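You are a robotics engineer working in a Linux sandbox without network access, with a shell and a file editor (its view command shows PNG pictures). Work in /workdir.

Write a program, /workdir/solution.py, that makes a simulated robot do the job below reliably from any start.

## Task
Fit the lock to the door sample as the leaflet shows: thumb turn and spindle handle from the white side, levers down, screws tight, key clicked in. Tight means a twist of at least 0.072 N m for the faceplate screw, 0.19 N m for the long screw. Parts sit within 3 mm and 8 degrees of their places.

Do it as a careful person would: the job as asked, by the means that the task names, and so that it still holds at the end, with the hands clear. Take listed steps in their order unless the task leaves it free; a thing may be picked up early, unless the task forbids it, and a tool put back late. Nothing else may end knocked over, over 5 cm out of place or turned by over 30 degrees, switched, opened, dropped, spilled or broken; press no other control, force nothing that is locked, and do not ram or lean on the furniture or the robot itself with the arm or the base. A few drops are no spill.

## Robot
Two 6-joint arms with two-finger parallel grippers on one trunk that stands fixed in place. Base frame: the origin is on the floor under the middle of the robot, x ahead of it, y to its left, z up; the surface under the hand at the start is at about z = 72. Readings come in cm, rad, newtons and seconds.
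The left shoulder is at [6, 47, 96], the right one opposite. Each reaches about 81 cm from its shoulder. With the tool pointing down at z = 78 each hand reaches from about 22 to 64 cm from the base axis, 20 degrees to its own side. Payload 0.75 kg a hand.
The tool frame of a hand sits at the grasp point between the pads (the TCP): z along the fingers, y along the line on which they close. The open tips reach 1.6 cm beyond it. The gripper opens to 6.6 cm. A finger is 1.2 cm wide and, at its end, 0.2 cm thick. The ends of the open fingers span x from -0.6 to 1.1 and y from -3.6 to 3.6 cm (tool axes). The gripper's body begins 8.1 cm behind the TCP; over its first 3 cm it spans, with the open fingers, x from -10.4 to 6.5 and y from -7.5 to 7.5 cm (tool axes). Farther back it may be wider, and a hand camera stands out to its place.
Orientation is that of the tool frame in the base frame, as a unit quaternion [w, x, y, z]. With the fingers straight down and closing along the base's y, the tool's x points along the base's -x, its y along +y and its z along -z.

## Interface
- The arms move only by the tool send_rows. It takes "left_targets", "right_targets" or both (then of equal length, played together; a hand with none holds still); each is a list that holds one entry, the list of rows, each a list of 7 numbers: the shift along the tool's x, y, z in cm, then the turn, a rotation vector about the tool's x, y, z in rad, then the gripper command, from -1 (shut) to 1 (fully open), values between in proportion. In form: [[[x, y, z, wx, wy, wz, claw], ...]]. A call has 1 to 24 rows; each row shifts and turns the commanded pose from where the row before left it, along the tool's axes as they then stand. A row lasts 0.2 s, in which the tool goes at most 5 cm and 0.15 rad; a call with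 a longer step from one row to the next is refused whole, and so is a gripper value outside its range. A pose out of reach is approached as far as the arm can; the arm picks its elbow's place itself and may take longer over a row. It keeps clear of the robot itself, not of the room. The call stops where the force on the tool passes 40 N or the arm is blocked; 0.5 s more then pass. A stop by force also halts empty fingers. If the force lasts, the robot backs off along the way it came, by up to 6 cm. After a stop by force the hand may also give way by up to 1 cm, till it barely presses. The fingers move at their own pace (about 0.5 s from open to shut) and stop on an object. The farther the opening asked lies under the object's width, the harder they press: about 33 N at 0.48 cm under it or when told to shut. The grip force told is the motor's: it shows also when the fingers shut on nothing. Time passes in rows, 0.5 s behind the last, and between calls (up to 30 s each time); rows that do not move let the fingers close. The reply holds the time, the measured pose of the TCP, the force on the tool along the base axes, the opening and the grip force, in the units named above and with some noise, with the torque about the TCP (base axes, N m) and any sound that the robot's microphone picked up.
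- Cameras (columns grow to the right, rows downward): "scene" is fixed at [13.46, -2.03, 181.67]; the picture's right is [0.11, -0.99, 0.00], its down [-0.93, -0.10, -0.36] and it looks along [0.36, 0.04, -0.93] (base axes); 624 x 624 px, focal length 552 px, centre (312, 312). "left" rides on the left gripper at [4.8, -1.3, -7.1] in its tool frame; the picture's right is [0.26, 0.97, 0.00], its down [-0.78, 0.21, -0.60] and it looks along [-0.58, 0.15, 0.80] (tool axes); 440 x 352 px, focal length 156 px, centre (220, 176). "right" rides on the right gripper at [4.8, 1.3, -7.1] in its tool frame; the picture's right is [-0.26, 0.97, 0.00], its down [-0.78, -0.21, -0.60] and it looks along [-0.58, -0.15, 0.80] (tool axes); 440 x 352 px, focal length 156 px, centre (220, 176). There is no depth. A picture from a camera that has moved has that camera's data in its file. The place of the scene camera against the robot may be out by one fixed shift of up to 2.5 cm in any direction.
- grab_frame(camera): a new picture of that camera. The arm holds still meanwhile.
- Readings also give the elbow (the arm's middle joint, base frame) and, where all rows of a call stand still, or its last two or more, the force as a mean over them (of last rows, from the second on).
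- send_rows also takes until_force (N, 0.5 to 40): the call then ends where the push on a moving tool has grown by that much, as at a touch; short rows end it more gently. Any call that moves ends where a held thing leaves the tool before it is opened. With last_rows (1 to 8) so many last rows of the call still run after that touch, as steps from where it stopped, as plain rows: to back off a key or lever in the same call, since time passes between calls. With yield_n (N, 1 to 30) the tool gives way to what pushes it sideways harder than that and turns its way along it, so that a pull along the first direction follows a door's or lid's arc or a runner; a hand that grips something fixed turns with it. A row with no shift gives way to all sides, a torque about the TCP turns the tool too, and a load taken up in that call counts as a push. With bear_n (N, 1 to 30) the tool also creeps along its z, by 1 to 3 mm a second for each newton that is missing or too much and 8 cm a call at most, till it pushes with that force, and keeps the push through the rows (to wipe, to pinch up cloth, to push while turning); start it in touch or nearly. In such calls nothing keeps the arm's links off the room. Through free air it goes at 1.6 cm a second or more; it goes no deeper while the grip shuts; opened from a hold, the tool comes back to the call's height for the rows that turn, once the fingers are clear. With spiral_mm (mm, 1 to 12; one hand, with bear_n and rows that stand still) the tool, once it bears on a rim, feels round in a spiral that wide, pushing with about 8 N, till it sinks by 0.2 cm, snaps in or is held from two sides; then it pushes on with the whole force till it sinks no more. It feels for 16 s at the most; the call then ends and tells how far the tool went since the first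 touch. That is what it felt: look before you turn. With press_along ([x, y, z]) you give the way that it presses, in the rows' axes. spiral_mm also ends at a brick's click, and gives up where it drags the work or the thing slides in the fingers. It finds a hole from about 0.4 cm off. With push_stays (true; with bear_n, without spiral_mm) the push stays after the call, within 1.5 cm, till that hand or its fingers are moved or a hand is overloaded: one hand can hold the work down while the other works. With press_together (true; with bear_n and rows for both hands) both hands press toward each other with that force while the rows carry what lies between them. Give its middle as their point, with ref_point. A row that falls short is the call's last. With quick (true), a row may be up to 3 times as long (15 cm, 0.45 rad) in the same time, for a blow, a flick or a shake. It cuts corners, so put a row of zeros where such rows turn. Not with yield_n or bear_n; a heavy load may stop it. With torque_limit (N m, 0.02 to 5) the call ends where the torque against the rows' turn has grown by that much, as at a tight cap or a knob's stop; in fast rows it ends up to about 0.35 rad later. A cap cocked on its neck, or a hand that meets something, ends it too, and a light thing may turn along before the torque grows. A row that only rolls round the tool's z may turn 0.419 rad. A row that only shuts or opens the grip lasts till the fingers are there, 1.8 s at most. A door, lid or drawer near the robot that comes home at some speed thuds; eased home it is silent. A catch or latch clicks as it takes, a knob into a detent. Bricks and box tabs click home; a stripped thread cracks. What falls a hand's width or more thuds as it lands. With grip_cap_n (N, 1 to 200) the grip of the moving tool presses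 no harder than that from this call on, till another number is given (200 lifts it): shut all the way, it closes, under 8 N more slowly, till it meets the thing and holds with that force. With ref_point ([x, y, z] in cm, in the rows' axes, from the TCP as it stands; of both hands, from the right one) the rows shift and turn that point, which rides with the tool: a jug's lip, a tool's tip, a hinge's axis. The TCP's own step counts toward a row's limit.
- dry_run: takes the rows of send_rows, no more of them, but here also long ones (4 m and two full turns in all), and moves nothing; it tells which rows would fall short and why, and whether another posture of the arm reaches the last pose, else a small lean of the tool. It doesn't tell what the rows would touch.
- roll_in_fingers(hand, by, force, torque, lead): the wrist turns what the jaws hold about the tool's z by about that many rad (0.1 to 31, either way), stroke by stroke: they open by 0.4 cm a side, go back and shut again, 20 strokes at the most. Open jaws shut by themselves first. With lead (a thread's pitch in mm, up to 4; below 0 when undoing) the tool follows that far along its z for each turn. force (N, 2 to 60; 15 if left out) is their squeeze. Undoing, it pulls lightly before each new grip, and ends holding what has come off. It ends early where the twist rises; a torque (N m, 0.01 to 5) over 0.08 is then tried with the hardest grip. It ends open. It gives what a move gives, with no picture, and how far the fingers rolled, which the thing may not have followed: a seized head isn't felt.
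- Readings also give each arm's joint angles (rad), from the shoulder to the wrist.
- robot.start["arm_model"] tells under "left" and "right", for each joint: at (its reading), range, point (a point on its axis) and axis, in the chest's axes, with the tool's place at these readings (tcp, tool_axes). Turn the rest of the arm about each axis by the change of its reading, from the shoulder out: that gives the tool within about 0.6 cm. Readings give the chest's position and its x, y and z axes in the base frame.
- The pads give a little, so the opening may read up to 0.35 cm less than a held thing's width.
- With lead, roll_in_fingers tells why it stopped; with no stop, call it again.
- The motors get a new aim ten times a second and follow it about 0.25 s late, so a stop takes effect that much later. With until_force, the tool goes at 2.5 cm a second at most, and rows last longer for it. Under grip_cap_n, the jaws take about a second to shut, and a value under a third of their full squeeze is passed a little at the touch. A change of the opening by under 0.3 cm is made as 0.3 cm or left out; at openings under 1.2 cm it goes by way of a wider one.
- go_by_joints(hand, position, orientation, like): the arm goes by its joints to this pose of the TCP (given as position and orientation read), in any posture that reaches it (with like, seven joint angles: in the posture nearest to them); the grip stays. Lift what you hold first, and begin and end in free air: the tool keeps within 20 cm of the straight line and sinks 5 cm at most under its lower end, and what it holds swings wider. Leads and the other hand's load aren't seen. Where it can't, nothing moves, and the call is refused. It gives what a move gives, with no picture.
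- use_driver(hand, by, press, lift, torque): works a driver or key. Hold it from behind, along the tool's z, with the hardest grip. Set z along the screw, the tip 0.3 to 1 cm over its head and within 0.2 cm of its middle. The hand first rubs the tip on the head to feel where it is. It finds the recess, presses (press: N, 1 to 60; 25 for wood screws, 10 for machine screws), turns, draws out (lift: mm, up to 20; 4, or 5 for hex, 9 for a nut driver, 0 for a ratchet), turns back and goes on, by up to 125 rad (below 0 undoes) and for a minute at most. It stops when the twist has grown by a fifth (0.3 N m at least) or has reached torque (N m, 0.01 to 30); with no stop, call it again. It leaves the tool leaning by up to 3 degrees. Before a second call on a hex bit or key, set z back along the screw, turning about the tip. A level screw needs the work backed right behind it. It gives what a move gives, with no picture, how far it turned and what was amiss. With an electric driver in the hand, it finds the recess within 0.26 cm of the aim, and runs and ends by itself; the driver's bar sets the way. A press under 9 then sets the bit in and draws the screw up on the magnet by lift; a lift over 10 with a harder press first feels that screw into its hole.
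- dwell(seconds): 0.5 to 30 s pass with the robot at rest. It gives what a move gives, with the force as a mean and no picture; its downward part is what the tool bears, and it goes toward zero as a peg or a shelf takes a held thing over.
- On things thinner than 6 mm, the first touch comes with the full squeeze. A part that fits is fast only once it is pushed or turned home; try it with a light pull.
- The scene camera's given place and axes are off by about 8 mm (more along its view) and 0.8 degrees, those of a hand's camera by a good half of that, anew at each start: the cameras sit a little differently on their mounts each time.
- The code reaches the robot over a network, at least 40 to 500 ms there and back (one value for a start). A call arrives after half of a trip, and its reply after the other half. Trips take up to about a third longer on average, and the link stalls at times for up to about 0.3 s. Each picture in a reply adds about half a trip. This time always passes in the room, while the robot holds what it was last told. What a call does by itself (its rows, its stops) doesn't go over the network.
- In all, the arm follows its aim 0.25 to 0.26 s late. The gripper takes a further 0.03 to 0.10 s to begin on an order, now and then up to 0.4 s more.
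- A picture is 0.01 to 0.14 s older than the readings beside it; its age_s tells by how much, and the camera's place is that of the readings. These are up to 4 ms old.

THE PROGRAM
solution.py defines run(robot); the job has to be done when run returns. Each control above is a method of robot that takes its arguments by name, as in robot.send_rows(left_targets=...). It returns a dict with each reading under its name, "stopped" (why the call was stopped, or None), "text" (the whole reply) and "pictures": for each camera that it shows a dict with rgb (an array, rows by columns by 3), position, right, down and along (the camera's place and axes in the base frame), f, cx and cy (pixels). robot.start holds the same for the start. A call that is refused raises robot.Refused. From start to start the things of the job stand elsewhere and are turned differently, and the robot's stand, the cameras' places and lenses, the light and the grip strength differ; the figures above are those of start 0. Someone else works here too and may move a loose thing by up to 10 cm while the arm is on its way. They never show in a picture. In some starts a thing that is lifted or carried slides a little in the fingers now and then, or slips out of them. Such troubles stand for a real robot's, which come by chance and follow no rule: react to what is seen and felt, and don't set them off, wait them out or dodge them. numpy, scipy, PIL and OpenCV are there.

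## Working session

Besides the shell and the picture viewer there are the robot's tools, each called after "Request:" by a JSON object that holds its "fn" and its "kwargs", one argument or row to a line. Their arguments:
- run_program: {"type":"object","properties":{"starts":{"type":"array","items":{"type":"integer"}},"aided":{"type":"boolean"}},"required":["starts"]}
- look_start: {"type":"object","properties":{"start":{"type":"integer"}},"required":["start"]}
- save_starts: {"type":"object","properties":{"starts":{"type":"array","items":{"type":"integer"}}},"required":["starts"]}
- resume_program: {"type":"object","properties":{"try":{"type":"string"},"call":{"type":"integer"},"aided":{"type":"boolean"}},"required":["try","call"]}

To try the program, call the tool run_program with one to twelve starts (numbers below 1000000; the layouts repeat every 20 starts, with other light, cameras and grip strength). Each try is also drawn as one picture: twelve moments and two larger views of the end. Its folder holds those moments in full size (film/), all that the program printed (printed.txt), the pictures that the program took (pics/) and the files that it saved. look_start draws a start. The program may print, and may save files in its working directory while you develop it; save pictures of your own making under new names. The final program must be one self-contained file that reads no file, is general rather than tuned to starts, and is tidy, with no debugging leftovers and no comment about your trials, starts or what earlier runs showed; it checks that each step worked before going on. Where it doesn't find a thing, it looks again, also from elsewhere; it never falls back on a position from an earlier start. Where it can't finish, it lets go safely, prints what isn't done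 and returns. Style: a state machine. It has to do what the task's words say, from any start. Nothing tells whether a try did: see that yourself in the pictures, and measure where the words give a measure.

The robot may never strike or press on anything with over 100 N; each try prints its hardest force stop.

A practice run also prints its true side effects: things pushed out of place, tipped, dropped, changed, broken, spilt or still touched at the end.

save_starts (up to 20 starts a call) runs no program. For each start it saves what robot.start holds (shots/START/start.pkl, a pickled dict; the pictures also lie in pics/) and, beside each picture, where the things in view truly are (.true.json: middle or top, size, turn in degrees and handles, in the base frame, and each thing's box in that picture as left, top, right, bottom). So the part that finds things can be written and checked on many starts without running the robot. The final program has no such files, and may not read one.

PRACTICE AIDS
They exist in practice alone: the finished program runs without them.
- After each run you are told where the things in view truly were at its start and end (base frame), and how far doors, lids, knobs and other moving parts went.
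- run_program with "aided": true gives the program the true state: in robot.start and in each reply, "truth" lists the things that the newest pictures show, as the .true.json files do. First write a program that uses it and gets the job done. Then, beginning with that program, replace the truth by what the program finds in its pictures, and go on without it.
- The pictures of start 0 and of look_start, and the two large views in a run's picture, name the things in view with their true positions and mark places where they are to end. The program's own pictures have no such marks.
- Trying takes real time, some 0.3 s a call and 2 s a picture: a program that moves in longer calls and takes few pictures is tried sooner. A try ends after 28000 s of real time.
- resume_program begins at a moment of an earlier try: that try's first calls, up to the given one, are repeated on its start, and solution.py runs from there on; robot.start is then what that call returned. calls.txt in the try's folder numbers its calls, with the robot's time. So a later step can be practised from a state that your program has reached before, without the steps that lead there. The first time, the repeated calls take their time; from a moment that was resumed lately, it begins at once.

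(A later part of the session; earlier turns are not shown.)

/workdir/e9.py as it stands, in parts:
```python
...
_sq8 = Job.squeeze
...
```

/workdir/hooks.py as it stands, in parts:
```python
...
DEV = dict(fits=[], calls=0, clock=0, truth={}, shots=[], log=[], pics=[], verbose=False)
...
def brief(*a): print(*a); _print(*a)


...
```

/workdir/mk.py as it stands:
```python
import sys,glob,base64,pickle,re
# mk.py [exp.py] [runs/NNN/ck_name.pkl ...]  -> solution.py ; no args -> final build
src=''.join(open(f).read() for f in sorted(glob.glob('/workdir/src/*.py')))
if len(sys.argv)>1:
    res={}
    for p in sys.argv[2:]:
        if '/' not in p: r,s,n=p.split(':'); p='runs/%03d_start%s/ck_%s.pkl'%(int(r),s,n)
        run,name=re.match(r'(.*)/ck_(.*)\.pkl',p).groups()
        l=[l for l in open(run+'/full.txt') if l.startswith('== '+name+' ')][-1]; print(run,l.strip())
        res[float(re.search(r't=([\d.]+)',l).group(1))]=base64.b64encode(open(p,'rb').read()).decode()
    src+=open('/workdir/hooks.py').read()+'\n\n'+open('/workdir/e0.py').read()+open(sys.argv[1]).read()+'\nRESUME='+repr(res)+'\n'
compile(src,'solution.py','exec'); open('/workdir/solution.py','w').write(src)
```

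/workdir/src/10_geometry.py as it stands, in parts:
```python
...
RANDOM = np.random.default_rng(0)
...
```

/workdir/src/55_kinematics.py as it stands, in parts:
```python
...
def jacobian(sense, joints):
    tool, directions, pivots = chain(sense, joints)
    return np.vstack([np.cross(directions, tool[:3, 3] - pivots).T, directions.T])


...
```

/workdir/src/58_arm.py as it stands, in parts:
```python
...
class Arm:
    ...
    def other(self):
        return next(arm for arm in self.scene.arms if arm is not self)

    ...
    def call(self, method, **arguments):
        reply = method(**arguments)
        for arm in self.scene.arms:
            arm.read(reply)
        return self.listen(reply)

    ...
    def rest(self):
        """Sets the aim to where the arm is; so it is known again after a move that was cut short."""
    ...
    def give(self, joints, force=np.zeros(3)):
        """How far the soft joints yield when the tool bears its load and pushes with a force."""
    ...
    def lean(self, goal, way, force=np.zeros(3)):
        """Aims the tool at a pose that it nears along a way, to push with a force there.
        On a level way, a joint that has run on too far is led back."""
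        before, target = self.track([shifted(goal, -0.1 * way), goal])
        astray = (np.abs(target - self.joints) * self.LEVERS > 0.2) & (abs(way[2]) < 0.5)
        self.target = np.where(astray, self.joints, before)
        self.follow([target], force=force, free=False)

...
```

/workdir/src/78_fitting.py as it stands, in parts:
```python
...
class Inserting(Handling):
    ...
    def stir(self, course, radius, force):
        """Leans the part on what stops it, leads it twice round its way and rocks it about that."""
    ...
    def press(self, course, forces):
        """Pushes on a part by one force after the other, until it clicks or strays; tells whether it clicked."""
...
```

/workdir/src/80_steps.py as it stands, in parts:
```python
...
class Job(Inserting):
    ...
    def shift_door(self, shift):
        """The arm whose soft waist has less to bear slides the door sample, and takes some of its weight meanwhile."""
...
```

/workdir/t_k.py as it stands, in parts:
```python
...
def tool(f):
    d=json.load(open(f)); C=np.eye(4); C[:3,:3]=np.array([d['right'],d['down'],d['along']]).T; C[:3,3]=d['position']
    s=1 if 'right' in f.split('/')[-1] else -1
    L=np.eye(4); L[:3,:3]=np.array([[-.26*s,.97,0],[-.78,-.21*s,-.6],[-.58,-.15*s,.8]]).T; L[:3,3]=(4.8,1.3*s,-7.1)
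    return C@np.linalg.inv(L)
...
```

```bash
cd /workdir; cat > tr.sh <<'E'
sed -n '/^ squeeze /,$p' runs/$1/full.txt | sed -E 's/\[-?0\.0[0-2] -?0\.0[0-2] -?0\.0[0-2] \| -?0\.[01] -?0\.[01] -?0\.[01]\]/./g; s/0\.([0-9])/.\1/g; s/ +/ /g; s/\[ /[/g' | cut -c1-190
E
sh tr.sh 132_start304; sh tr.sh 133_start313
```

```text
 squeeze socket handle -89/32u 91/43u [55.45 3.63 84.36] [56.07 -11.48 85.13]
 ~c695 l bear n5 miss [.13 -0. -.43] | l [.01 .02 -.02 | .2 -.1 -.1] F[-1 3 1] lag1.9 w1.6 | r [-.01 .01 .01 | -.0 .2 -.1] F[-8 -9 -1] lag3.6 w1.6
 ~c696 r bear n3 miss [.09 -0. -.44] | l . F[0 2 0] lag1.9 w1.6 | r [-.02 -.01 .02 | -.3 .3 .2] F[-6 -5 -3] lag2.4 w1.6
 ~c697 l bear n4 miss [.08 0. -.46] | l [.01 -.05 -.04 | -.2 .0 .2] F[10 0 2] lag3.1 w1.6 | r . F[-4 -5 -3] lag2.4 w1.6
 ~c698 r bear n3 miss [.1 -0. -.44] | l . F[10 1 3] lag3.1 w1.6 | r [.03 .02 -.00 | .0 -.2 .1] F[2 -6 -1] lag3.7 w1.6
 ~c699 l bear n5 miss [.1 -0. -.43] | l [-.01 .00 .01 | -.0 .2 .0] F[9 3 -6] lag5.5 w1.6 | r . F[1 -8 0] lag3.7 w1.6
 ~c700 r bear n4 miss [.12 0. -.41] | l . F[10 3 -5] lag5.5 w1.6 | r [.01 .02 -.04 | .4 -.0 -.1] F[7 -7 1] lag5.1 w1.6
 ~c701 l bear n3 miss [.11 .02 -.42] | l . F[3 8 -5] lag6.8 w1.6 | r . F[7 -7 0] lag5.1 w1.6
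 ~c702 r bear n4 miss [.11 .03 -.41] | l . F[4 10 -5] lag6.8 w1.6 | r . F[-5 -15 -2] lag6.7 w1.6
 ~c703 l bear n2 miss [.14 .01 -.41] | l . F[16 5 -3] lag7.3 w1.6 | r . F[-4 -16 1] lag6.7 w1.6
 ~c704 r bear n1 miss [.14 0. -.41] | l . F[16 5 -4] lag7.3 w1.6 | r . F[4 -13 -1] lag7.5 w1.6
 ~c705 l bear n1 miss [.14 0. -.41] | l . F[11 8 -6] lag8.2 w1.6 | r . F[4 -13 -2] lag7.5 w1.6
 ~c706 r bear n1 miss [.15 0. -.4 ] | l . F[10 9 -6] lag8.2 w1.6 | r . F[18 -9 -8] lag8.9 w1.6
 ~c707 l bear n1 miss [.14 -.01 -.4 ] | l . F[10 11 -7] lag8.9 w1.6 | r . F[16 -10 -8] lag8.9 w1.6
 [708] stopped in row 1 (right hand): the arm was blocked; the commanded pose is now the measured one
 ~c708 r bear n1 miss [.1 -.03 -.45] | l [-.05 .05 -.02 | .1 -.0 .0] F[-2 1 -2] lag8.9 w1.6 | r [-.03 -.05 .03 | -.1 -.1 .0] F[-5 -2 -3] lag9.6 w1.6
 ~c709 r bear.rest n0 miss [.13 .03 -.5 ] | l . F[-4 2 -1] lag8.9 w1.6 | r [.02 -.05 -.04 | -.2 .1 -.1] F[-1 0 -2] lag2.1 w1.6
 TROUBLE c709 stopped in row 1 (right hand): the arm was blocked; the commanded pose is now the measured one < send follow lean bear press send_home fit_level fit_socket
 press .44@2(1,-0) .44@4(1,-0) .41@6(1,0) .41@8(1,0) .41@9(1,0) .40@10(1,0)
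TROUBLE stopped in row 1 (right hand): the arm was blocked; the commanded pose is now the measured one
cpu 8 rss 203
 squeeze socket handle -90/32u 90/43u [46.7 2.48 84.44] [46.62 -13.01 85.26]
 ~c638 l bear n3 miss [.04 .1 -.21] | l . F[-8 13 5] lag1.5 w1.6 | r [.04 .00 -.04 | -.2 -.3 .1] F[-9 -8 5] lag1.3 w1.7
 ~c639 r bear n4 miss [.01 .14 -.2 ] | l [.01 .00 .03 | -.1 -.1 -.1] F[-7 12 4] lag1.5 w1.6 | r [-.05 .01 -.05 | .0 -.1 -.4] F[5 -1 -5] lag2.7 w1.7
 ~c640 l bear n3 miss [.01 .13 -.2 ] | l . F[-7 15 5] lag2.7 w1.6 | r . F[5 -3 -4] lag2.7 w1.7
 ~c641 r bear n3 miss [.01 .1 -.19] | l . F[-8 16 3] lag2.7 w1.6 | r . F[-8 -12 2] lag2.7 w1.7
 ~c642 l bear n3 miss [.01 .1 -.2 ] | l . F[-7 17 4] lag3.8 w1.6 | r . F[-9 -12 1] lag2.7 w1.7
 ~c643 r bear n3 miss [-.03 .07 -.18] | l . F[-5 18 2] lag3.8 w1.6 | r [-.03 .02 .02 | .2 .2 .2] F[-7 -14 1] lag3.7 w1.7
 ~c644 l bear n3 miss [-.02 .02 -.2 ] | l [.01 -.06 -.04 | .1 -.0 .2] F[-5 19 4] lag4.9 w1.6 | r [.02 -.01 .04 | .0 -.0 .0] F[-8 -15 2] lag3.7 w1.7
 ~c645 r bear n3 miss [-.01 .03 -.2 ] | l . F[-6 20 2] lag4.9 w1.6 | r . F[-7 -18 1] lag4.6 w1.7
 ~c646 l bear n2 miss [-.01 .04 -.2 ] | l . F[-6 21 3] lag5.5 w1.6 | r . F[-7 -16 1] lag4.6 w1.7
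 [647] heard: snap
 ~c647 r bear n2 miss [-.03 .09 -.08] | l . F[-6 21 3] lag5.5 w1.6 | r [-.02 .11 -.05 | -.1 -.0 -.1] F[-8 -20 1] lag5.0 w1.7
 press .20@2(0,1) .19@4(0,1) .18@6(-0,1) .20@8(-0,0) .08@9(-0,1)
 ~c648 l ease_off.relax n3 miss [-.03 .1 -.07] | l . F[-3 12 2] lag2.6 w1.6 | r . F[-8 -17 0] lag5.0 w1.7
 ~c649 r ease_off.rest n0 miss [-.04 .08 -.05] | l . F[-2 9 1] lag2.5 w1.6 | r . F[-1 -1 -5] lag1.7 w1.6
 fit33 c650 r spindle handle .00/0 . chi .0 UNSEEN
 seat [-.05 .13 -.03] []
 ~c651 r relax n1 miss [-.05 -.03 .02] | l [-.01 -.03 -.03 | .0 .0 -.0] F[-3 10 1] lag2.5 w1.6 | r . F[-1 -1 -3] lag1.7 w1.6
 ~c652 r grip n2 miss [-.05 -.03 .02] | l . F[-2 9 0] lag2.5 w1.6 | r . F[-1 0 -2] lag1.7 w3.0
 ~c653 r back_off n6 miss [-.05 -.03 .02] | l . F[-2 9 -1] lag2.5 w1.6 | r [.10 -2.51 2.50 | -.2 -.3 .1] F[7 4 -4] lag1.7 w3.0
 ~c654 l withdraw.rest n0 miss [-.05 -.03 .02] | l . F[-3 1 6] lag.6 w1.6 | r . F[8 4 -5] lag1.7 w3.0
 ~c655 l withdraw.grip n2 miss [-.05 -.03 .02] | l [-.04 .12 -.13 | .5 -.2 -.2] F[0 0 2] lag.7 w3.1 | r . F[7 4 -4] lag1.7 w3.0
 ~c656 l withdraw.back_off n6 miss [-.05 -.03 .02] | l [-.17 3.29 .77 | 1.0 .7 .2] F[7 -6 -5] lag2.1 w3.1 | r . F[7 4 -5] lag1.7 w3.0
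 final [-0. .02 -.11]
cpu 12 rss 218
```

```bash
cd /workdir && cat e9.py > x.py; cat >> x.py <<'E'
def develop(job):
    DEV['stop'] = 'KEY'; DEV['once'] = True; RANDOM.bit_generator.state = np.random.default_rng().bit_generator.state
    def sq(self, course):
        self.press(course, [3, 6, 8.5])
        for radius in (0.15, 0.22, 0.3, 0.3):
            if self.scene.snapped: return brief('snapped before', radius)
            self.stir(course, radius, 8.5)
        if self.scene.snapped: return brief('snapped at last')
        _sq8(self, course); brief('together', self.scene.snapped)
    DEV['sq'] = sq
E
python3 mk.py x.py 131:304:SOCKET 131:313:SOCKET
```

```text
runs/131_start304 == SOCKET  call 600  t=1179.8  cpu 97
runs/131_start313 == SOCKET  call 567  t=1011.4  cpu 114
```

Request:
{"fn": "resume_program", "kwargs": {
  "try": "131_start304",
  "call": 600
}}

```text
start 304: the program ran to its end; ended at 1393 s after 107 calls; force stops 0; side effects: wj inner is still touched; wj outer is still touched; picture: runs/134_start304/film.png
truly, at the start (base frame, cm): mortise lock middle [48.1, 12.3, 77.5], turned -116.0 degrees; lock cylinder middle [65.7, 34.1, 74.5], turned -122.0 degrees; spindle handle middle [50.6, 36.4, 72.9], turned 19.0 degrees; socket handle middle [49.7, -21.6, 72.9], turned 27.0 degrees; door key middle [67.1, -17.9, 74.4], turned -87.0 degrees; faceplate screw middle [44.6, -31.4, 76.8], turned -88.0 degrees; faceplate screw middle [44.7, -35.4, 76.8], turned -88.0 degrees; long screw middle [44.8, -39.4, 75.4], turned -88.0 degrees; lock holder middle [48.1, 12.3, 74.0], turned -116.0 degrees; door sample middle [57.0, -5.0, 81.2], turned -90.0 degrees; cylinder rest middle [66.7, 33.5, 73.0], turned -55.0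 degrees; screw stand middle [44.7, -35.4, 74.2], turned -88.0 degrees
truly, at the end (base frame, cm): mortise lock middle [52.8, -4.3, 87.7], turned -93.0 degrees; lock cylinder middle [49.0, -2.6, 85.4], turned -94.0 degrees; spindle handle middle [56.5, -2.4, 80.6], turned 94.0 degrees; socket handle middle [55.7, -10.1, 80.6], turned 137.0 degrees; door key middle [67.1, -17.9, 74.4], turned -87.0 degrees; faceplate screw middle [42.7, -3.7, 89.7], turned -171.0 degrees; long screw middle [47.6, -4.0, 88.0], turned 169.0 degrees; door sample middle [52.8, -4.2, 81.2], turned -93.0 degrees; lock holder middle [48.0, 12.2, 74.0], turned -116.0 degrees; key rest middle [67.1, -18.1, 73.0], turned -87.0 degrees; way bar (green end pushed in: it drives in; red: o middle [70.4, -30.9, 82.8], slid to 0.5 (shut -0.5, open 0.5); electric cross screwdriver middle [70.8, -31.0, 87.9], turned -96.0 degrees; tool block middle [71.0, -31.0, 75.5], turned -86.0 degrees; screw stand middle [44.7, -35.4, 74.2], turned -89.0 degrees; cylinder rest middle [66.7, 33.5, 73.0], turned -55.0 degrees; leaflet middle [84.5, 24.5, 85.3], turned -86.0 degrees
truly, parts that move: way bar (green end pushed in: it drives in; red: o slides from -5 (shut) to 5 (open) mm: 5 at the start, 5 to 5 on the way, 5 at the end; electric cross screwdriver shaft turns from 0 (shut) to 360 (open) degrees: -6865 at the start, -6865 to -6865 on the way, -6865 at the end
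together False
TROUBLE the socket handle does not go home
```

```bash
cd /workdir; sh tr.sh 134_start304
```

```text
 squeeze socket handle -91/32u 87/39u [56.01 3.69 84.23] [55.57 -11.76 84.93]
 ~c676 l bear n5 miss [-0. 0. -.4] | l [-.04 -.08 .01 | -.0 .2 .3] F[13 0 -4] lag4.2 w1.6 | r [.00 .04 .01 | .0 .1 -.0] F[-8 -4 0] lag1.4 w1.6
 ~c677 r bear n4 miss [-.02 -.02 -.24] | l . F[12 1 -3] lag4.2 w1.6 | r [.02 .16 .01 | .1 .2 .4] F[-7 -8 1] lag2.7 w1.6
 ~c678 l bear n5 miss [-.02 -.02 -.22] | l [.03 -.06 .03 | -.2 .1 .1] F[-6 14 2] lag5.7 w1.6 | r . F[-7 -7 -1] lag2.7 w1.6
 ~c679 r bear n4 miss [.09 0. -.17] | l . F[-6 13 1] lag5.7 w1.6 | r [.11 .05 -.01 | -.2 -.3 .0] F[-5 -12 2] lag4.7 w1.6
 ~c680 l bear n4 miss [.15 .02 -.17] | l [.04 -.04 -.00 | .1 .2 .0] F[-14 23 3] lag7.7 w1.6 | r [.05 -.01 -.01 | -.0 -.1 -.2] F[-3 -12 1] lag4.8 w1.6
 ~c681 r bear n4 miss [.15 .01 -.15] | l [-.01 -.03 -.00 | .0 -.0 -.0] F[-11 23 3] lag7.6 w1.6 | r [-.00 .03 .00 | .0 -.0 .0] F[5 -13 1] lag6.6 w1.6
 press .24@3(-0,-0) .17@6(1,0) .15@8(1,0)
 ~c682 r n24 miss [.22 .03 -.08] | l . F[-10 22 2] lag7.6 w1.6 | r [.03 .07 -.05 | .4 -.5 -.6] F[-9 -17 0] lag6.3 w1.5
 ~c683 r n13 miss [.08 .01 -.05] | l . F[-9 21 3] lag7.6 w1.6 | r [-.13 .03 .01 | .1 .8 .3] F[-7 -16 0] lag6.2 w1.5
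 stirred .15 -> [.08 .01 -.05]
 ~c684 r n24 miss [.27 .12 .08] | l [-.01 -.02 -.02 | .0 -.3 -.2] F[-10 21 3] lag7.6 w1.6 | r [.20 .12 -.10 | -.2 -1.2 -.1] F[10 -10 -5] lag6.3 w1.5
 ~c685 r n20 miss [.06 .09 .08] | l [-.01 -.09 -.00 | -.0 .4 .3] F[-2 16 0] lag7.5 w1.6 | r [-.21 .01 .03 | -.0 1.5 .1] F[-9 -17 -2] lag6.2 w1.5
 stirred .22 -> [.06 .09 .08]
 ~c686 r n24 miss [-.02 .17 .2 ] | l [.00 -.03 -.01 | -.1 .3 .2] F[-2 16 0] lag7.5 w1.5 | r [-.02 .11 -.05 | -.4 2.0 1.0] F[9 -11 -6] lag6.3 w1.5
 ~c687 r n24 miss [.05 .16 .23] | l [-.07 -.08 .01 | -.0 .3 .1] F[0 13 0] lag7.4 w1.5 | r [-.01 .04 -.03 | .6 -.5 -1.1] F[14 -6 -8] lag6.2 w1.5
 ~c688 r n9 miss [.12 .19 .23] | l [-.05 -.04 -.01 | -.0 -.3 -.3] F[-2 15 0] lag7.3 w1.5 | r [.06 -.01 -.00 | -.4 -1.8 -.2] F[-7 -15 -4] lag6.3 w1.5
 stirred .3 -> [.12 .19 .23]
 ~c689 r n24 miss [-0. .25 .29] | l [-.02 -.07 -.04 | .0 .3 .3] F[-1 15 -1] lag7.3 w1.5 | r [-.07 .05 -.06 | -.0 2.5 .9] F[5 -11 -7] lag6.4 w1.5
 ~c690 r n24 miss [-.03 .25 .3 ] | l [-.08 -.08 -.02 | .0 .0 -.1] F[-1 13 -2] lag7.2 w1.5 | r [-.09 .02 -.02 | .1 -.3 -.8] F[13 -6 -11] lag6.3 w1.4
 ~c691 r n10 miss [.04 .28 .34] | l [-.06 .01 -.06 | .0 -.3 -.3] F[-1 15 0] lag7.2 w1.5 | r [.13 .03 -.03 | -.0 -2.2 .4] F[-7 -16 -2] lag6.3 w1.4
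 stirred .3 -> [.04 .28 .34]
 ~c692 l bear n4 miss [.01 .28 .43] | l [-.05 .12 -.02 | .2 .1 .0] F[4 -1 -5] lag3.2 w1.5 | r [-.04 .09 -.01 | .1 .3 -.1] F[-6 -13 -3] lag6.2 w1.4
 ~c693 r bear n4 miss [0. .32 .41] | l . F[3 -1 -4] lag3.2 w1.5 | r [.01 -.03 .01 | -.6 -.1 .1] F[6 -1 -10] lag4.1 w1.4
 ~c694 l bear n3 miss [.01 .32 .4 ] | l . F[13 -2 -5] lag4.2 w1.5 | r . F[6 -1 -9] lag4.1 w1.4
 ~c695 r bear n3 miss [.02 .32 .41] | l . F[13 -3 -7] lag4.2 w1.5 | r . F[11 -2 -11] lag5.0 w1.4
 ~c696 l bear n3 miss [.05 .29 .41] | l [-.01 -.02 -.00 | -.4 -.1 .2] F[18 -3 -6] lag5.4 w1.5 | r [.05 -.00 .03 | -.0 -.4 .1] F[9 -3 -10] lag5.0 w1.4
 ~c697 r bear n3 miss [.06 .28 .42] | l . F[16 -2 -6] lag5.4 w1.5 | r . F[13 -4 -10] lag6.0 w1.4
 ~c698 l bear n4 miss [.05 .3 .42] | l [.02 -.01 .04 | .2 .0 -.1] F[4 9 -7] lag7.0 w1.5 | r . F[12 -4 -11] lag6.0 w1.4
 ~c699 r bear n3 miss [.06 .28 .43] | l . F[5 9 -7] lag7.0 w1.5 | r [-.01 .02 -.01 | .3 .3 -.2] F[19 -4 -13] lag7.2 w1.4
 ~c700 l bear n2 miss [.06 .27 .43] | l [.01 -.02 .03 | .0 -.1 -.0] F[4 11 -6] lag8.0 w1.5 | r . F[18 -4 -11] lag7.2 w1.4
 ~c701 r bear n2 miss [.06 .27 .44] | l . F[4 11 -6] lag8.0 w1.5 | r . F[7 -12 -12] lag8.4 w1.4
 press -.41@2(0,3) -.41@4(0,3) -.42@6(1,3) -.43@8(1,3) -.44@10(1,3)
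 ~c702 r n5 12 miss [-.16 .64 .26] | l [.53 -.31 .50 | 1.5 -.5 -1.6] F[-13 23 -10] lag7.9 w1.5 | r [-.29 -.20 -.32 | -.4 1.7 -.6] F[6 -13 -12] lag8.6 w1.4
 squeezed [-.16 .64 .26]
together False
 ~c703 l ease_off.relax n3 miss [-.08 .73 .13] | l [.25 -.18 -.08 | 1.5 .7 -2.0] F[-22 22 -7] lag4.5 w1.5 | r [.04 -.13 -.07 | -.2 .4 -.3] F[-2 -16 -13] lag8.8 w1.4
 ~c704 l ease_off.rest.relax n5 miss [-.02 .68 .13] | l [.29 -.02 -.08 | 1.5 .3 -1.6] F[-12 10 -6] lag1.9 w1.5 | r [.04 .00 .05 | .0 .3 -.3] F[-1 -14 -14] lag2.0 w1.4
 ~c705 r ease_off.rest n0 miss [-.02 .67 .04] | l [.01 -.03 -.00 | .1 -.1 .1] F[-10 9 -6] lag1.9 w1.5 | r [.00 -.09 .02 | -.0 -.1 .0] F[-1 1 -4] lag2.0 w1.4
 fit38 c706 r door sample .78/437 [.31 -.36 .05 | -.1 .0 -3.6] chi 5.4
 fit39 c706 r spindle handle .76/4 [-.01 -.11 .00 | .3 .0 .7] chi .4 SHIFT(.32) UNSEEN
 fit40 c706 r socket handle .55/39 [.14 -.01 .33 | -.2 .1 -2.5] chi 1.3 SHIFT(.43)
 seat [-.05 .36 .57] []
 TROUBLE c706 the socket handle does not go home < fit_level fit_socket
TROUBLE the socket handle does not go home
cpu 12 rss 216
```

```bash
cd /workdir && cat e9.py > x.py; cat >> x.py <<'E'
def develop(job):
    DEV['stop'] = 'KEY'; DEV['once'] = True; RANDOM.bit_generator.state = np.random.default_rng().bit_generator.state
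    if NEAR: job.shift_door(np.array([-9., 0, 0]))
    def sq(self, course):
        arm, still = course.part.bearer, [[[0, 0, 0, 0, 0, 0, -1]] * 5]
        most = min(7.0 / np.linalg.norm(jacobian(a.sense, a.joints)[:3] @ (a.give(a.joints, course.way) - a.give(a.joints))) for a in self.scene.arms)
        for force in np.linspace(0, most, 7)[1:]:
            for hand, way in ((arm.other, -course.way), (arm, course.way)):
                hand.lean(hand.tool.pose, way, force * way)
            if self.scene.snapped: return brief('snapped at', force, most)
        for force in range(12, 26, 2):
            r = arm.call(self.robot.send_rows, left_targets=still, right_targets=still, bear_n=force, press_together=True)
            if r["stopped"]:
                arm.other.rest(); arm.rest(); break
            if self.scene.snapped: break
        brief('together', force, self.scene.snapped, most)
    DEV['sq'] = sq
E
cp x.py x0.py; echo "NEAR=0" >> x.py; python3 mk.py x.py 131:304:SOCKET 131:313:SOCKET
```

```text
runs/131_start304 == SOCKET  call 600  t=1179.8  cpu 97
runs/131_start313 == SOCKET  call 567  t=1011.4  cpu 114
```

Request:
{"fn": "resume_program", "kwargs": {
  "try": "131_start304",
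  "call": 600
}}

```text
start 304: the program ran to its end; ended at 1335 s after 91 calls; force stops 1, the hardest at 40 N; side effects: wj inner is still touched; wj outer is still touched; picture: runs/135_start304/film.png
truly, at the start (base frame, cm): mortise lock middle [48.1, 12.3, 77.5], turned -116.0 degrees; lock cylinder middle [65.7, 34.1, 74.5], turned -122.0 degrees; spindle handle middle [50.6, 36.4, 72.9], turned 19.0 degrees; socket handle middle [49.7, -21.6, 72.9], turned 27.0 degrees; door key middle [67.1, -17.9, 74.4], turned -87.0 degrees; faceplate screw middle [44.6, -31.4, 76.8], turned -88.0 degrees; faceplate screw middle [44.7, -35.4, 76.8], turned -88.0 degrees; long screw middle [44.8, -39.4, 75.4], turned -88.0 degrees; lock holder middle [48.1, 12.3, 74.0], turned -116.0 degrees; door sample middle [57.0, -5.0, 81.2], turned -90.0 degrees; cylinder rest middle [66.7, 33.5, 73.0], turned -55.0 degrees; screw stand middle [44.7, -35.4, 74.2], turned -88.0 degrees
truly, at the end (base frame, cm): mortise lock middle [52.5, -3.9, 87.7], turned -89.0 degrees; lock cylinder middle [48.6, -2.4, 85.4], turned -91.0 degrees; spindle handle middle [56.0, -2.1, 80.5], turned -93.0 degrees; socket handle middle [56.0, -9.7, 80.8], turned -81.0 degrees; door key middle [67.1, -17.9, 74.4], turned -87.0 degrees; faceplate screw middle [42.3, -4.0, 89.7], turned -167.0 degrees; faceplate screw middle [62.5, -3.8, 89.7], turned 128.0 degrees; long screw middle [47.3, -4.0, 88.0], turned 172.0 degrees; door sample middle [52.4, -3.9, 81.2], turned -89.0 degrees; lock holder middle [48.0, 12.2, 74.0], turned -116.0 degrees; key rest middle [67.1, -18.1, 73.0], turned -87.0 degrees; way bar (green end pushed in: it drives in; red: o middle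 [70.4, -30.9, 82.8], slid to 0.5 (shut -0.5, open 0.5); electric cross screwdriver middle [70.8, -31.0, 87.9], turned -96.0 degrees; tool block middle [71.0, -31.0, 75.5], turned -86.0 degrees; screw stand middle [44.7, -35.4, 74.2], turned -89.0 degrees; cylinder rest middle [66.7, 33.5, 73.0], turned -55.0 degrees
truly, parts that move: way bar (green end pushed in: it drives in; red: o slides from -5 (shut) to 5 (open) mm: 5 at the start, 5 to 5 on the way, 5 at the end; electric cross screwdriver shaft turns from 0 (shut) to 360 (open) degrees: -6865 at the start, -6865 to -6865 on the way, -6865 at the end
together 18 True 9.266969439921223
TROUBLE stopped in row 2 (left hand): the force on the tool passed its limit at 40 N (the readings are from after the stop); the commanded pose is now the measured one
```

```bash
cd /workdir; sh tr.sh 135_start304; cp x0.py x.py; echo "NEAR=1" >> x.py; python3 mk.py x.py 131:304:SOCKET 131:313:SOCKET
```

```text
 squeeze socket handle -89/32u 91/42u [55.73 3.78 84.29] [56.12 -11.87 85.13]
 ~c674 l n2 miss [.18 .14 -.21] | l [-.02 -.00 .01 | .1 .2 -.1] F[-11 10 3] lag1.7 w1.7 | r . F[-16 -10 4] lag1.5 w1.7
 ~c675 r n2 miss [.18 .15 -.21] | l . F[-11 10 3] lag1.7 w1.7 | r . F[-4 -6 2] lag1.8 w1.7
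 ~c676 l n3 miss [.18 .15 -.21] | l . F[-4 7 3] lag2.7 w1.7 | r . F[-5 -6 2] lag1.8 w1.7
 ~c677 r n3 miss [.18 .17 -.19] | l . F[-5 10 5] lag2.7 w1.7 | r [.01 .02 -.02 | .0 -.2 .1] F[-10 -11 3] lag2.8 w1.7
 ~c678 l n3 miss [.18 .18 -.19] | l [-.01 -.00 .03 | -.1 .0 -.0] F[-5 10 3] lag3.8 w1.7 | r . F[-11 -11 2] lag2.8 w1.7
 ~c679 r n3 miss [.17 .17 -.18] | l . F[-4 11 2] lag3.8 w1.7 | r . F[-8 -13 2] lag3.9 w1.7
 ~c680 l n3 miss [.17 .17 -.18] | l [.00 -.04 -.00 | .0 .2 .0] F[1 9 2] lag4.9 w1.6 | r . F[-8 -12 3] lag3.9 w1.7
 ~c681 r n3 miss [.18 .19 -.15] | l . F[1 8 0] lag4.9 w1.6 | r [.00 .03 -.02 | .0 .0 .0] F[-12 -16 3] lag5.0 w1.7
 ~c682 l n3 miss [.19 .19 -.14] | l [.01 -.04 .00 | -.2 .0 .1] F[-4 16 2] lag6.1 w1.6 | r . F[-13 -16 2] lag5.0 w1.7
 ~c683 r n3 miss [.19 .14 -.04] | l . F[-3 15 0] lag6.1 w1.6 | r [.01 .11 .03 | .2 -.2 .1] F[-12 -18 2] lag6.1 w1.7
 ~c684 l n2 miss [.2 .14 -.03] | l [-.00 -.05 -.00 | -.2 .0 .1] F[1 15 1] lag7.2 w1.6 | r . F[-10 -17 2] lag6.1 w1.7
 ~c685 r n2 miss [.19 .14 .05] | l . F[0 15 1] lag7.2 w1.6 | r [-.01 .09 -.01 | .1 -.0 .0] F[-10 -20 2] lag7.2 w1.7
 ~c686 r n5 12 miss [.2 .19 .1 ] | l [.05 -.07 -.03 | -.0 .0 -.1] F[-10 22 3] lag7.2 w1.6 | r [.01 .05 -.06 | .1 .1 -.0] F[-10 -20 2] lag7.2 w1.6
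 ~c687 r n5 14 miss [.16 .18 .15] | l [.01 -.09 -.05 | .0 .0 -.3] F[-13 24 2] lag7.2 w1.6 | r [-.03 .05 .00 | .0 -.0 .1] F[-8 -20 2] lag7.1 w1.6
 ~c688 r n5 16 miss [.1 .29 .33] | l [.10 -.27 -.12 | .3 .0 -.6] F[-17 26 2] lag7.1 w1.5 | r [-.07 .17 -.11 | -.1 .1 -.1] F[-5 -20 3] lag7.0 w1.6
 [689] heard: snap
 ~c689 r n5 18 miss [.07 .39 .49] | l [.07 -.15 .02 | .3 .0 -.4] F[-21 30 3] lag7.1 w1.5 | r [-.05 .16 -.11 | .0 .0 -.1] F[-4 -20 3] lag6.9 w1.5
together 18 True 9.266969439921223
 [690] stopped in row 2 (left hand): the force on the tool passed its limit at 40 N (the readings are from after the stop); the commanded pose is now the measured one
 ~c690 l ease_off.relax n3 miss [-.03 .43 .53] | l [-.00 -.01 -.03 | -.3 .1 -.8] F[6 -1 3] lag4.2 w1.5 | r [-.11 .04 -.04 | .0 .2 -.1] F[-6 -2 0] lag6.8 w1.5
 ~c691 l ease_off.relax.rest n0 miss [-.06 .41 .54] | l [-.03 .01 .02 | -.0 .1 -.0] F[-8 4 0] lag1.8 w1.5 | r [-.03 .01 .01 | .1 .1 .0] F[-6 -3 2] lag6.8 w1.5
 TROUBLE c691 stopped in row 2 (left hand): the force on the tool passed its limit at 40 N (the readings are from after the stop); the commanded pose is now the measured one < send follow re
TROUBLE stopped in row 2 (left hand): the force on the tool passed its limit at 40 N (the readings are from after the stop); the commanded pose is now the measured one
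cpu 9 rss 214
runs/131_start304 == SOCKET  call 600  t=1179.8  cpu 97
runs/131_start313 == SOCKET  call 567  t=1011.4  cpu 114
```

Request:
{"fn": "resume_program", "kwargs": {
  "try": "131_start304",
  "call": 600
}}

```text
start 304: the program ran to its end; ended at 1415 s after 138 calls; force stops 0; side effects: none; picture: runs/136_start304/film.png
truly, at the start (base frame, cm): mortise lock middle [48.1, 12.3, 77.5], turned -116.0 degrees; lock cylinder middle [65.7, 34.1, 74.5], turned -122.0 degrees; spindle handle middle [50.6, 36.4, 72.9], turned 19.0 degrees; socket handle middle [49.7, -21.6, 72.9], turned 27.0 degrees; door key middle [67.1, -17.9, 74.4], turned -87.0 degrees; faceplate screw middle [44.6, -31.4, 76.8], turned -88.0 degrees; faceplate screw middle [44.7, -35.4, 76.8], turned -88.0 degrees; long screw middle [44.8, -39.4, 75.4], turned -88.0 degrees; lock holder middle [48.1, 12.3, 74.0], turned -116.0 degrees; door sample middle [57.0, -5.0, 81.2], turned -90.0 degrees; cylinder rest middle [66.7, 33.5, 73.0], turned -55.0 degrees; screw stand middle [44.7, -35.4, 74.2], turned -88.0 degrees
truly, at the end (base frame, cm): mortise lock middle [43.5, -3.8, 87.7], turned -90.0 degrees; lock cylinder middle [39.6, -2.3, 85.4], turned -91.0 degrees; spindle handle middle [47.1, -1.8, 80.5], turned -89.0 degrees; socket handle middle [47.0, -9.5, 80.5], turned -166.0 degrees; door key middle [67.1, -17.9, 74.4], turned -87.0 degrees; faceplate screw middle [33.4, -3.7, 89.7], turned -168.0 degrees; faceplate screw middle [53.6, -3.7, 89.7], turned 127.0 degrees; long screw middle [38.3, -3.8, 88.0], turned 172.0 degrees; door sample middle [43.5, -3.7, 81.2], turned -90.0 degrees; lock holder middle [48.0, 12.2, 74.0],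 turned -116.0 degrees; key rest middle [67.1, -18.1, 73.0], turned -87.0 degrees; screw stand middle [44.7, -35.4, 74.2], turned -89.0 degrees; way bar (green end pushed in: it drives in; red: o middle [70.4, -30.9, 82.8], slid to 0.5 (shut -0.5, open 0.5); electric cross screwdriver middle [70.8, -31.0, 87.9], turned -96.0 degrees; tool block middle [71.0, -31.0, 75.5], turned -86.0 degrees; cylinder rest middle [66.7, 33.5, 73.0], turned -55.0 degrees
truly, parts that move: way bar (green end pushed in: it drives in; red: o slides from -5 (shut) to 5 (open) mm: 5 at the start, 5 to 5 on the way, 5 at the end; electric cross screwdriver shaft turns from 0 (shut) to 360 (open) degrees: -6865 at the start, -6865 to -6865 on the way, -6865 at the end
together 20 True 12.486931252861025
```

```bash
cd /workdir; grep -E "shifted|took" runs/136_start304/full.txt; sh tr.sh 136_start304
```

```text
 took r door sample w3.85 -0/60d q[ 0.9  0.9  0.8 -0.5  1.1  1. ]
 shifted [-9.  0.] -> [43.27 -3.8 ]
 took r socket handle w1.81 143/90u q[ 0.5  0.8  1.5 -0.   0.9  0. ]
 took l socket handle w1.59 -122/25u q[0.6 0.8 1.  1.1 1.4 0.1]
 took r socket handle w1.66 93/20u q[0.7 0.6 1.4 1.4 0.9 1.5]
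 squeeze socket handle -90/32u 90/39u [46.93 3.83 84.32] [46.71 -11.46 84.96]
 ~c711 l n2 miss [-.02 .05 -.18] | l . F[-5 7 4] lag1.7 w1.6 | r . F[-7 -5 2] lag1.1 w1.6
 ~c712 r n3 miss [-.01 .08 -.13] | l . F[-5 7 3] lag1.7 w1.6 | r [.01 .05 -.02 | -.2 -.0 -.1] F[-6 -6 0] lag1.6 w1.6
 ~c713 l n3 miss [-.01 .11 -.15] | l [.03 -.04 -.00 | -.0 -.2 .1] F[-6 12 5] lag2.7 w1.6 | r [-.01 -.02 -.02 | -.1 .2 -.1] F[-8 -8 1] lag1.6 w1.6
 ~c714 r n3 miss [0. .11 -.14] | l . F[-5 12 5] lag2.7 w1.6 | r . F[-5 -10 2] lag2.6 w1.6
 ~c715 l n3 miss [.01 .11 -.14] | l [.03 -.08 -.03 | .0 -.1 .1] F[-3 13 4] lag3.8 w1.6 | r . F[-6 -11 3] lag2.6 w1.6
 ~c716 r n3 miss [.03 .13 -.12] | l . F[-2 14 3] lag3.8 w1.6 | r . F[-6 -15 2] lag3.6 w1.6
 ~c717 l n3 miss [.04 .15 -.13] | l [.01 -.04 .01 | -.1 -.1 .0] F[-3 17 4] lag4.9 w1.6 | r . F[-7 -16 2] lag3.6 w1.6
 ~c718 r n3 miss [.07 .17 -.12] | l . F[-4 18 4] lag4.9 w1.6 | r [.04 .01 -.02 | -.0 -.2 -.0] F[-8 -19 3] lag4.7 w1.6
 ~c719 l n3 miss [.07 .17 -.12] | l . F[-5 23 6] lag6.1 w1.6 | r . F[-7 -20 5] lag4.7 w1.6
 ~c720 r n3 miss [.1 .17 -.12] | l . F[-6 24 4] lag6.1 w1.6 | r . F[-9 -22 4] lag5.7 w1.6
 ~c721 l n1 miss [.15 .21 -.1 ] | l [-.11 -.27 -.02 | -.2 .4 .3] F[-5 22 2] lag7.1 w1.6 | r [.03 .02 -.03 | -.0 .1 -.2] F[-7 -21 2] lag5.7 w1.6
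 ~c722 r n1 miss [.22 .19 -.02] | l . F[-5 24 3] lag7.0 w1.5 | r [.07 .09 -.01 | .3 -.2 -.2] F[-5 -22 3] lag6.8 w1.6
 ~c723 r n5 12 miss [.13 .19 .04] | l [-.03 -.01 -.02 | -.4 -.1 .1] F[2 19 2] lag7.0 w1.5 | r [-.08 .06 -.01 | .1 .1 .1] F[-4 -21 2] lag6.7 w1.5
 ~c724 r n5 14 miss [.14 .18 .04] | l . F[1 19 1] lag7.0 w1.5 | r . F[-4 -21 2] lag6.7 w1.5
 ~c725 r n5 16 miss [.14 .17 .05] | l [.02 -.01 -.01 | .2 .1 -.1] F[-5 22 2] lag7.0 w1.5 | r . F[-4 -22 2] lag6.7 w1.5
 ~c726 r n5 18 miss [.15 .17 .09] | l [.08 -.05 -.01 | .1 -.2 -.2] F[-9 27 3] lag7.1 w1.5 | r [-.01 .04 .00 | .1 .2 -.2] F[-5 -23 3] lag6.6 w1.5
 [727] heard: snap
 ~c727 r n5 20 miss [.14 .21 .18] | l [.02 -.03 .01 | .1 .1 -.1] F[-11 29 4] lag7.1 w1.5 | r [-.02 .09 -.05 | .0 -.0 -.1] F[-5 -23 3] lag6.6 w1.5
together 20 True 12.486931252861025
 ~c728 l ease_off.relax n3 miss [.14 .21 .21] | l [-.02 .03 -.02 | .1 -.0 -.1] F[-10 18 4] lag3.3 w1.5 | r [-.00 .03 .00 | -.0 -.0 .0] F[-5 -22 2] lag6.5 w1.5
 ~c729 r ease_off.rest n0 miss [.09 .24 .15] | l [-.01 -.03 .01 | .0 .0 .0] F[-9 16 1] lag3.2 w1.5 | r [-.05 -.06 -.02 | -.1 .2 -.1] F[-1 0 -2] lag1.6 w1.5
 fit37 c730 r spindle handle .00/0 . chi .0 UNSEEN
 fit38 c730 r socket handle .70/63 [-.04 -.36 .13 | -.7 -2.2 -.5] chi 1.5 SHIFT(.38)
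 seat [.06 .13 -.15] []
 ~c731 r relax n1 miss [.06 -.02 -.06] | l . F[-8 16 3] lag3.2 w1.5 | r . F[0 1 -2] lag1.5 w1.5
 ~c732 r grip n2 miss [.06 -.02 -.06] | l . F[-7 16 3] lag3.2 w1.5 | r . F[-1 0 -1] lag1.5 w2.9
 ~c733 r back_off n5 miss [.06 -.02 -.06] | l . F[-8 15 2] lag3.2 w1.5 | r [-.13 -2.70 2.14 | -.0 -.1 -.1] F[6 2 -5] lag1.8 w2.9
 ~c734 l withdraw.rest n0 miss [.06 -.02 -.06] | l [-.02 .04 -.01 | .1 .1 -.0] F[-5 4 -1] lag1.6 w1.5 | r . F[7 3 -5] lag1.8 w2.9
 ~c735 l withdraw.grip n2 miss [.06 -.02 -.06] | l [.02 -.03 .06 | -.1 -.0 -.1] F[-4 3 0] lag1.5 w3.0 | r . F[7 4 -4] lag1.8 w2.9
 ~c736 l withdraw.back_off n6 miss [.06 -.02 -.06] | l [.08 2.97 1.64 | .2 .0 -.1] F[7 -5 -5] lag2.2 w3.0 | r . F[7 4 -5] lag1.8 w2.9
 final [.01 .01 -.15]
cpu 11 rss 221
```

```bash
cd /workdir && wc -l src/* && cat src/78_fitting.py
```

```text
   111 src/10_geometry.py
   165 src/20_shape.py
   240 src/30_models.py
   249 src/40_vision.py
   117 src/45_search.py
   140 src/50_scene.py
    88 src/55_kinematics.py
   423 src/58_arm.py
   214 src/60_grasps.py
   259 src/70_bench.py
   180 src/75_hands.py
   164 src/78_fitting.py
   303 src/80_steps.py
    83 src/90_machine.py
  2736 total


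# ----------------------------------------------------------------------------
# Putting a part into its hole.
# ----------------------------------------------------------------------------

SIDE_PUSH = 9.5     # for a harder one the aim would lead the soft waist so far that the arm counts as blocked


class Inserting(Handling):
    def oversee(self, course, distance):
        """Has the free arm watch the part and its hole, if it can, across the view of the hand that bears it."""
        eye, way = course.part.bearer.other, course.way
        balls = course.part.shape.balls(course.place(course.entry + 1))[:, :3]
        hole = place(course.place(course.entry), course.tip)
        across = unit(np.cross(way, hole - eye.other.camera.pose[:3, 3]))
        across *= np.sign(across @ (hole - eye.shoulder[:3, 3]))
        direction = across + 0.5 * way if way[2] < -0.5 else (0.8, 0.3 * way[1], -0.5)
        near = balls[np.linalg.norm(balls - hole, axis=1) < 0.8 * distance]
        points = np.vstack([near[::len(near) // 8 + 1], hole + np.outer((-2, 0, 0, 2), X)])
        tools = [course.tool(course.entry / 2), course.tool(0), course.tool(0) @ pose(-STANDOFF * Z)]
        try:
            self.watch(eye, points, direction, distance, [eye.other.nearest(tool, eye.other.joints) for tool in tools])
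        except Trouble:
            return []
        return [eye]

    def glance(self, course, eyes):
        """The hand that bears the part, and those that watch, see how it stands to the door."""
        marks = [self.door] * (course.parent.parent is self.door) + [course.parent]
        if self.lock.parent is self.door and course.way[2] < -0.5 and self.door in marks:
            marks.insert(1, self.lock)
        self.check_hold(course.part.bearer, eyes, marks)

    def creep(self, course, eyes, beyond, aside=(0, 0)):
        """Takes aim from 1 cm off and goes on slowly, one way, as if the tip went in by so much. On a level
        way the soft waist lets a tip that touches slide forward, so the aim lies on the hole's near side."""
        arm, slip = course.part.bearer, 0.18 * (abs(course.way[2]) < 0.5)
        aside = np.subtract(aside, (slip, 0))
        if course.short < course.entry + 0.3:
            arm.lean(course.tool(course.entry + 0.3, aside), -course.way)
        arm.line(course.tool(course.entry + 1, aside))
        self.glance(course, eyes)
        for short in (0.6, 0.25):
            arm.follow(arm.track([course.tool(course.entry + short, aside)]))
        arm.follow(arm.track([course.tool(course.entry - beyond - slip, aside)]), pace=0.06, free=False)

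    def enter(self, course, eyes, beyond):
        """Creeps up to the hole, time and again, until the tip goes in. Where a good aim fails, it aims aside."""
        aims = [(0, 0), (0, 0), (0, 0.07), (0, -0.07), (0.07, 0), (-0.07, 0), (0, 0.14), (0, -0.14)]
        self.glance(course, eyes)
        for attempt in range(12):
            if course.short < course.entry - beyond:
                return
            self.creep(course, eyes, beyond, aims[0])
            if attempt > 1 and course.short > course.entry - 0.55 * beyond and course.part not in self.screws:
                self.stir(course, 0.25, 1.5)
            if course.short < course.entry - 0.55 * beyond:
                return
            if np.linalg.norm(course.miss()[:2] - aims[0]) < 0.09:
                aims.append(aims.pop(0))
            course.part.loosen(0.05 * course.part.play)
        raise Trouble(f"the {course.part.name} does not go in")

    def stir(self, course, radius, force):
        """Leans the part on what stops it, leads it twice round its way and rocks it about that."""
        arm, tools = course.part.bearer, []
        axis, tool = pose(place(course.part.pose, course.tip), course.frame), course.tool(course.short)
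        for share in np.linspace(0, 1, 25)[1:]:
            size, angle = radius * np.sin(np.pi * share) ** 0.5, 4 * np.pi * share
            step = pose((size * np.cos(angle), size * np.sin(angle), 0.15), turn(Z * size * 0.2 * np.sin(1.5 * angle)))
            tools.append(axis @ step @ inverse(axis) @ tool)
        arm.target = arm.joints
        arm.follow(arm.track(tools), pace=0.6, force=force * course.way, free=False)

    def bear(self, course, stride, force):
        """Aims the part a stride further and pushes on it; a hand that backs the work pushes back."""
        arm = course.part.bearer
        if arm.other.backing is not None:
            arm.other.lean(arm.other.backing, -course.way, -min(force + 1, SIDE_PUSH + 0.5) * course.way)
        miss = difference(course.tool(course.short), arm.tool.pose)
        miss[:3] -= course.way * (miss[:3] @ course.way)
        miss /= max(1, 2.5 * np.linalg.norm(miss[:3]), 25 * np.linalg.norm(miss[3:]))
        course.trim = 0.75 * course.trim + 0.6 * miss
        arm.lean(nudged(course.tool(course.short - stride), course.trim), course.way, force * course.way)

    def slide(self, course, near, limit=5.0, longest=0.8):
        """Slides a part that has gone in on to within `near` of its seat, and stirs it where it sticks."""
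        stride, force, patience = 0.3, 0.5, 3.0
        while course.short > near and patience > 0:
            before, most = course.short, limit * (0.6 if patience == 3 else 1)
            self.bear(course, stride, force)
            gain = before - course.short
            if gain < 0.08 and force >= most:
                force *= 0.7
                self.stir(course, 0.3 - 0.05 * patience, force)
                patience -= 0.2 if before - course.short > 0.1 else 1
            force = np.clip(force + np.clip(1.5 - 2 * gain / stride, -1, 1.5), 0, most)
            stride = np.clip(1.3 * gain + 0.1, 0.1, min(longest, course.short + 0.2))
        return course.short <= near

    def press(self, course, forces):
        """Pushes on a part by one force after the other, until it clicks or strays; tells whether it clicked."""
        clicks = self.scene.clicks
        for force in forces:
            self.bear(course, 0.1, force)
            if self.scene.clicks > clicks or course.astray > 0.3 + 0.02 * force:
                break
        return self.scene.clicks > clicks

    def squeeze(self, course):
        """Pushes a part against the backing hand. Until it snaps in, both hands then press harder and harder."""
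        arm, still = course.part.bearer, [[[0, 0, 0, 0, 0, 0, -1]] * 5]
        self.press(course, np.linspace(2, SIDE_PUSH, 5))
        for force in range(12, 26, 2):
            if self.scene.snapped or course.astray > 0.025 * force:
                return
            if arm.call(self.robot.send_rows, left_targets=still, right_targets=still,
                        bear_n=force, press_together=True)["stopped"]:
                arm.other.rest()
                arm.rest()
                return

    @staticmethod
    def ease_off(course):
        """Takes the push off. The joints are led nowhere, and a backing hand goes on leaning on the door,
        lest the hands pull the part out again."""
        arm = course.part.bearer
        if arm.other.backing is None:
            arm.relax()
        else:
            arm.other.relax(-SIDE_PUSH / 2 * course.way)
            arm.rest()

    def send_home(self, course, eyes, limit):
        """Slides and presses a part on by a force up to a limit, or squeezes it in; sees whether it is home."""
        arm, near = course.part.bearer, self.slide(course, 0.45, limit)
        if course.snaps and arm.other.backing is not None and course.short < 0.8:
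            self.squeeze(course)
        elif near:
            self.press(course, np.linspace(0, limit, 5)[1:])
        self.ease_off(course)
        self.door.loosen(lying(self.door.pose, 0.2, 0.7))
        self.see([arm, *eyes], self.door, course.parent, course.part)
        return course.is_home(0.15)

    def draw_bit(self, course):
        """Pulls lightly and turns back by degrees, as the twist that is left clamps the bit in the recess."""
        arm, seated, short = self.driver.bearer, self.driver.pose, course.short
        for angle in np.arange(0, 18, 1.5):
            arm.lean(nudged(seated, np.r_[0.8 * Z, angle * DEG * Z]) @ inverse(self.driver.local), Z)
            if course.short > short + 0.45:
                break
        arm.line(shifted(arm.tool.pose, 4 * Z), free=False)

    def draw_out(self, course):
        """Takes a part back from its hole, if a light pull does it."""
        arm = course.part.bearer
        if course.astray < 2 and -2 < course.short < course.entry + 0.5:
            if course.parent in self.screws:
                self.draw_bit(course)
            else:
                arm.haul(shifted(arm.tool.pose, (course.short - course.hover) * course.way), 6)
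                arm.relax()
```

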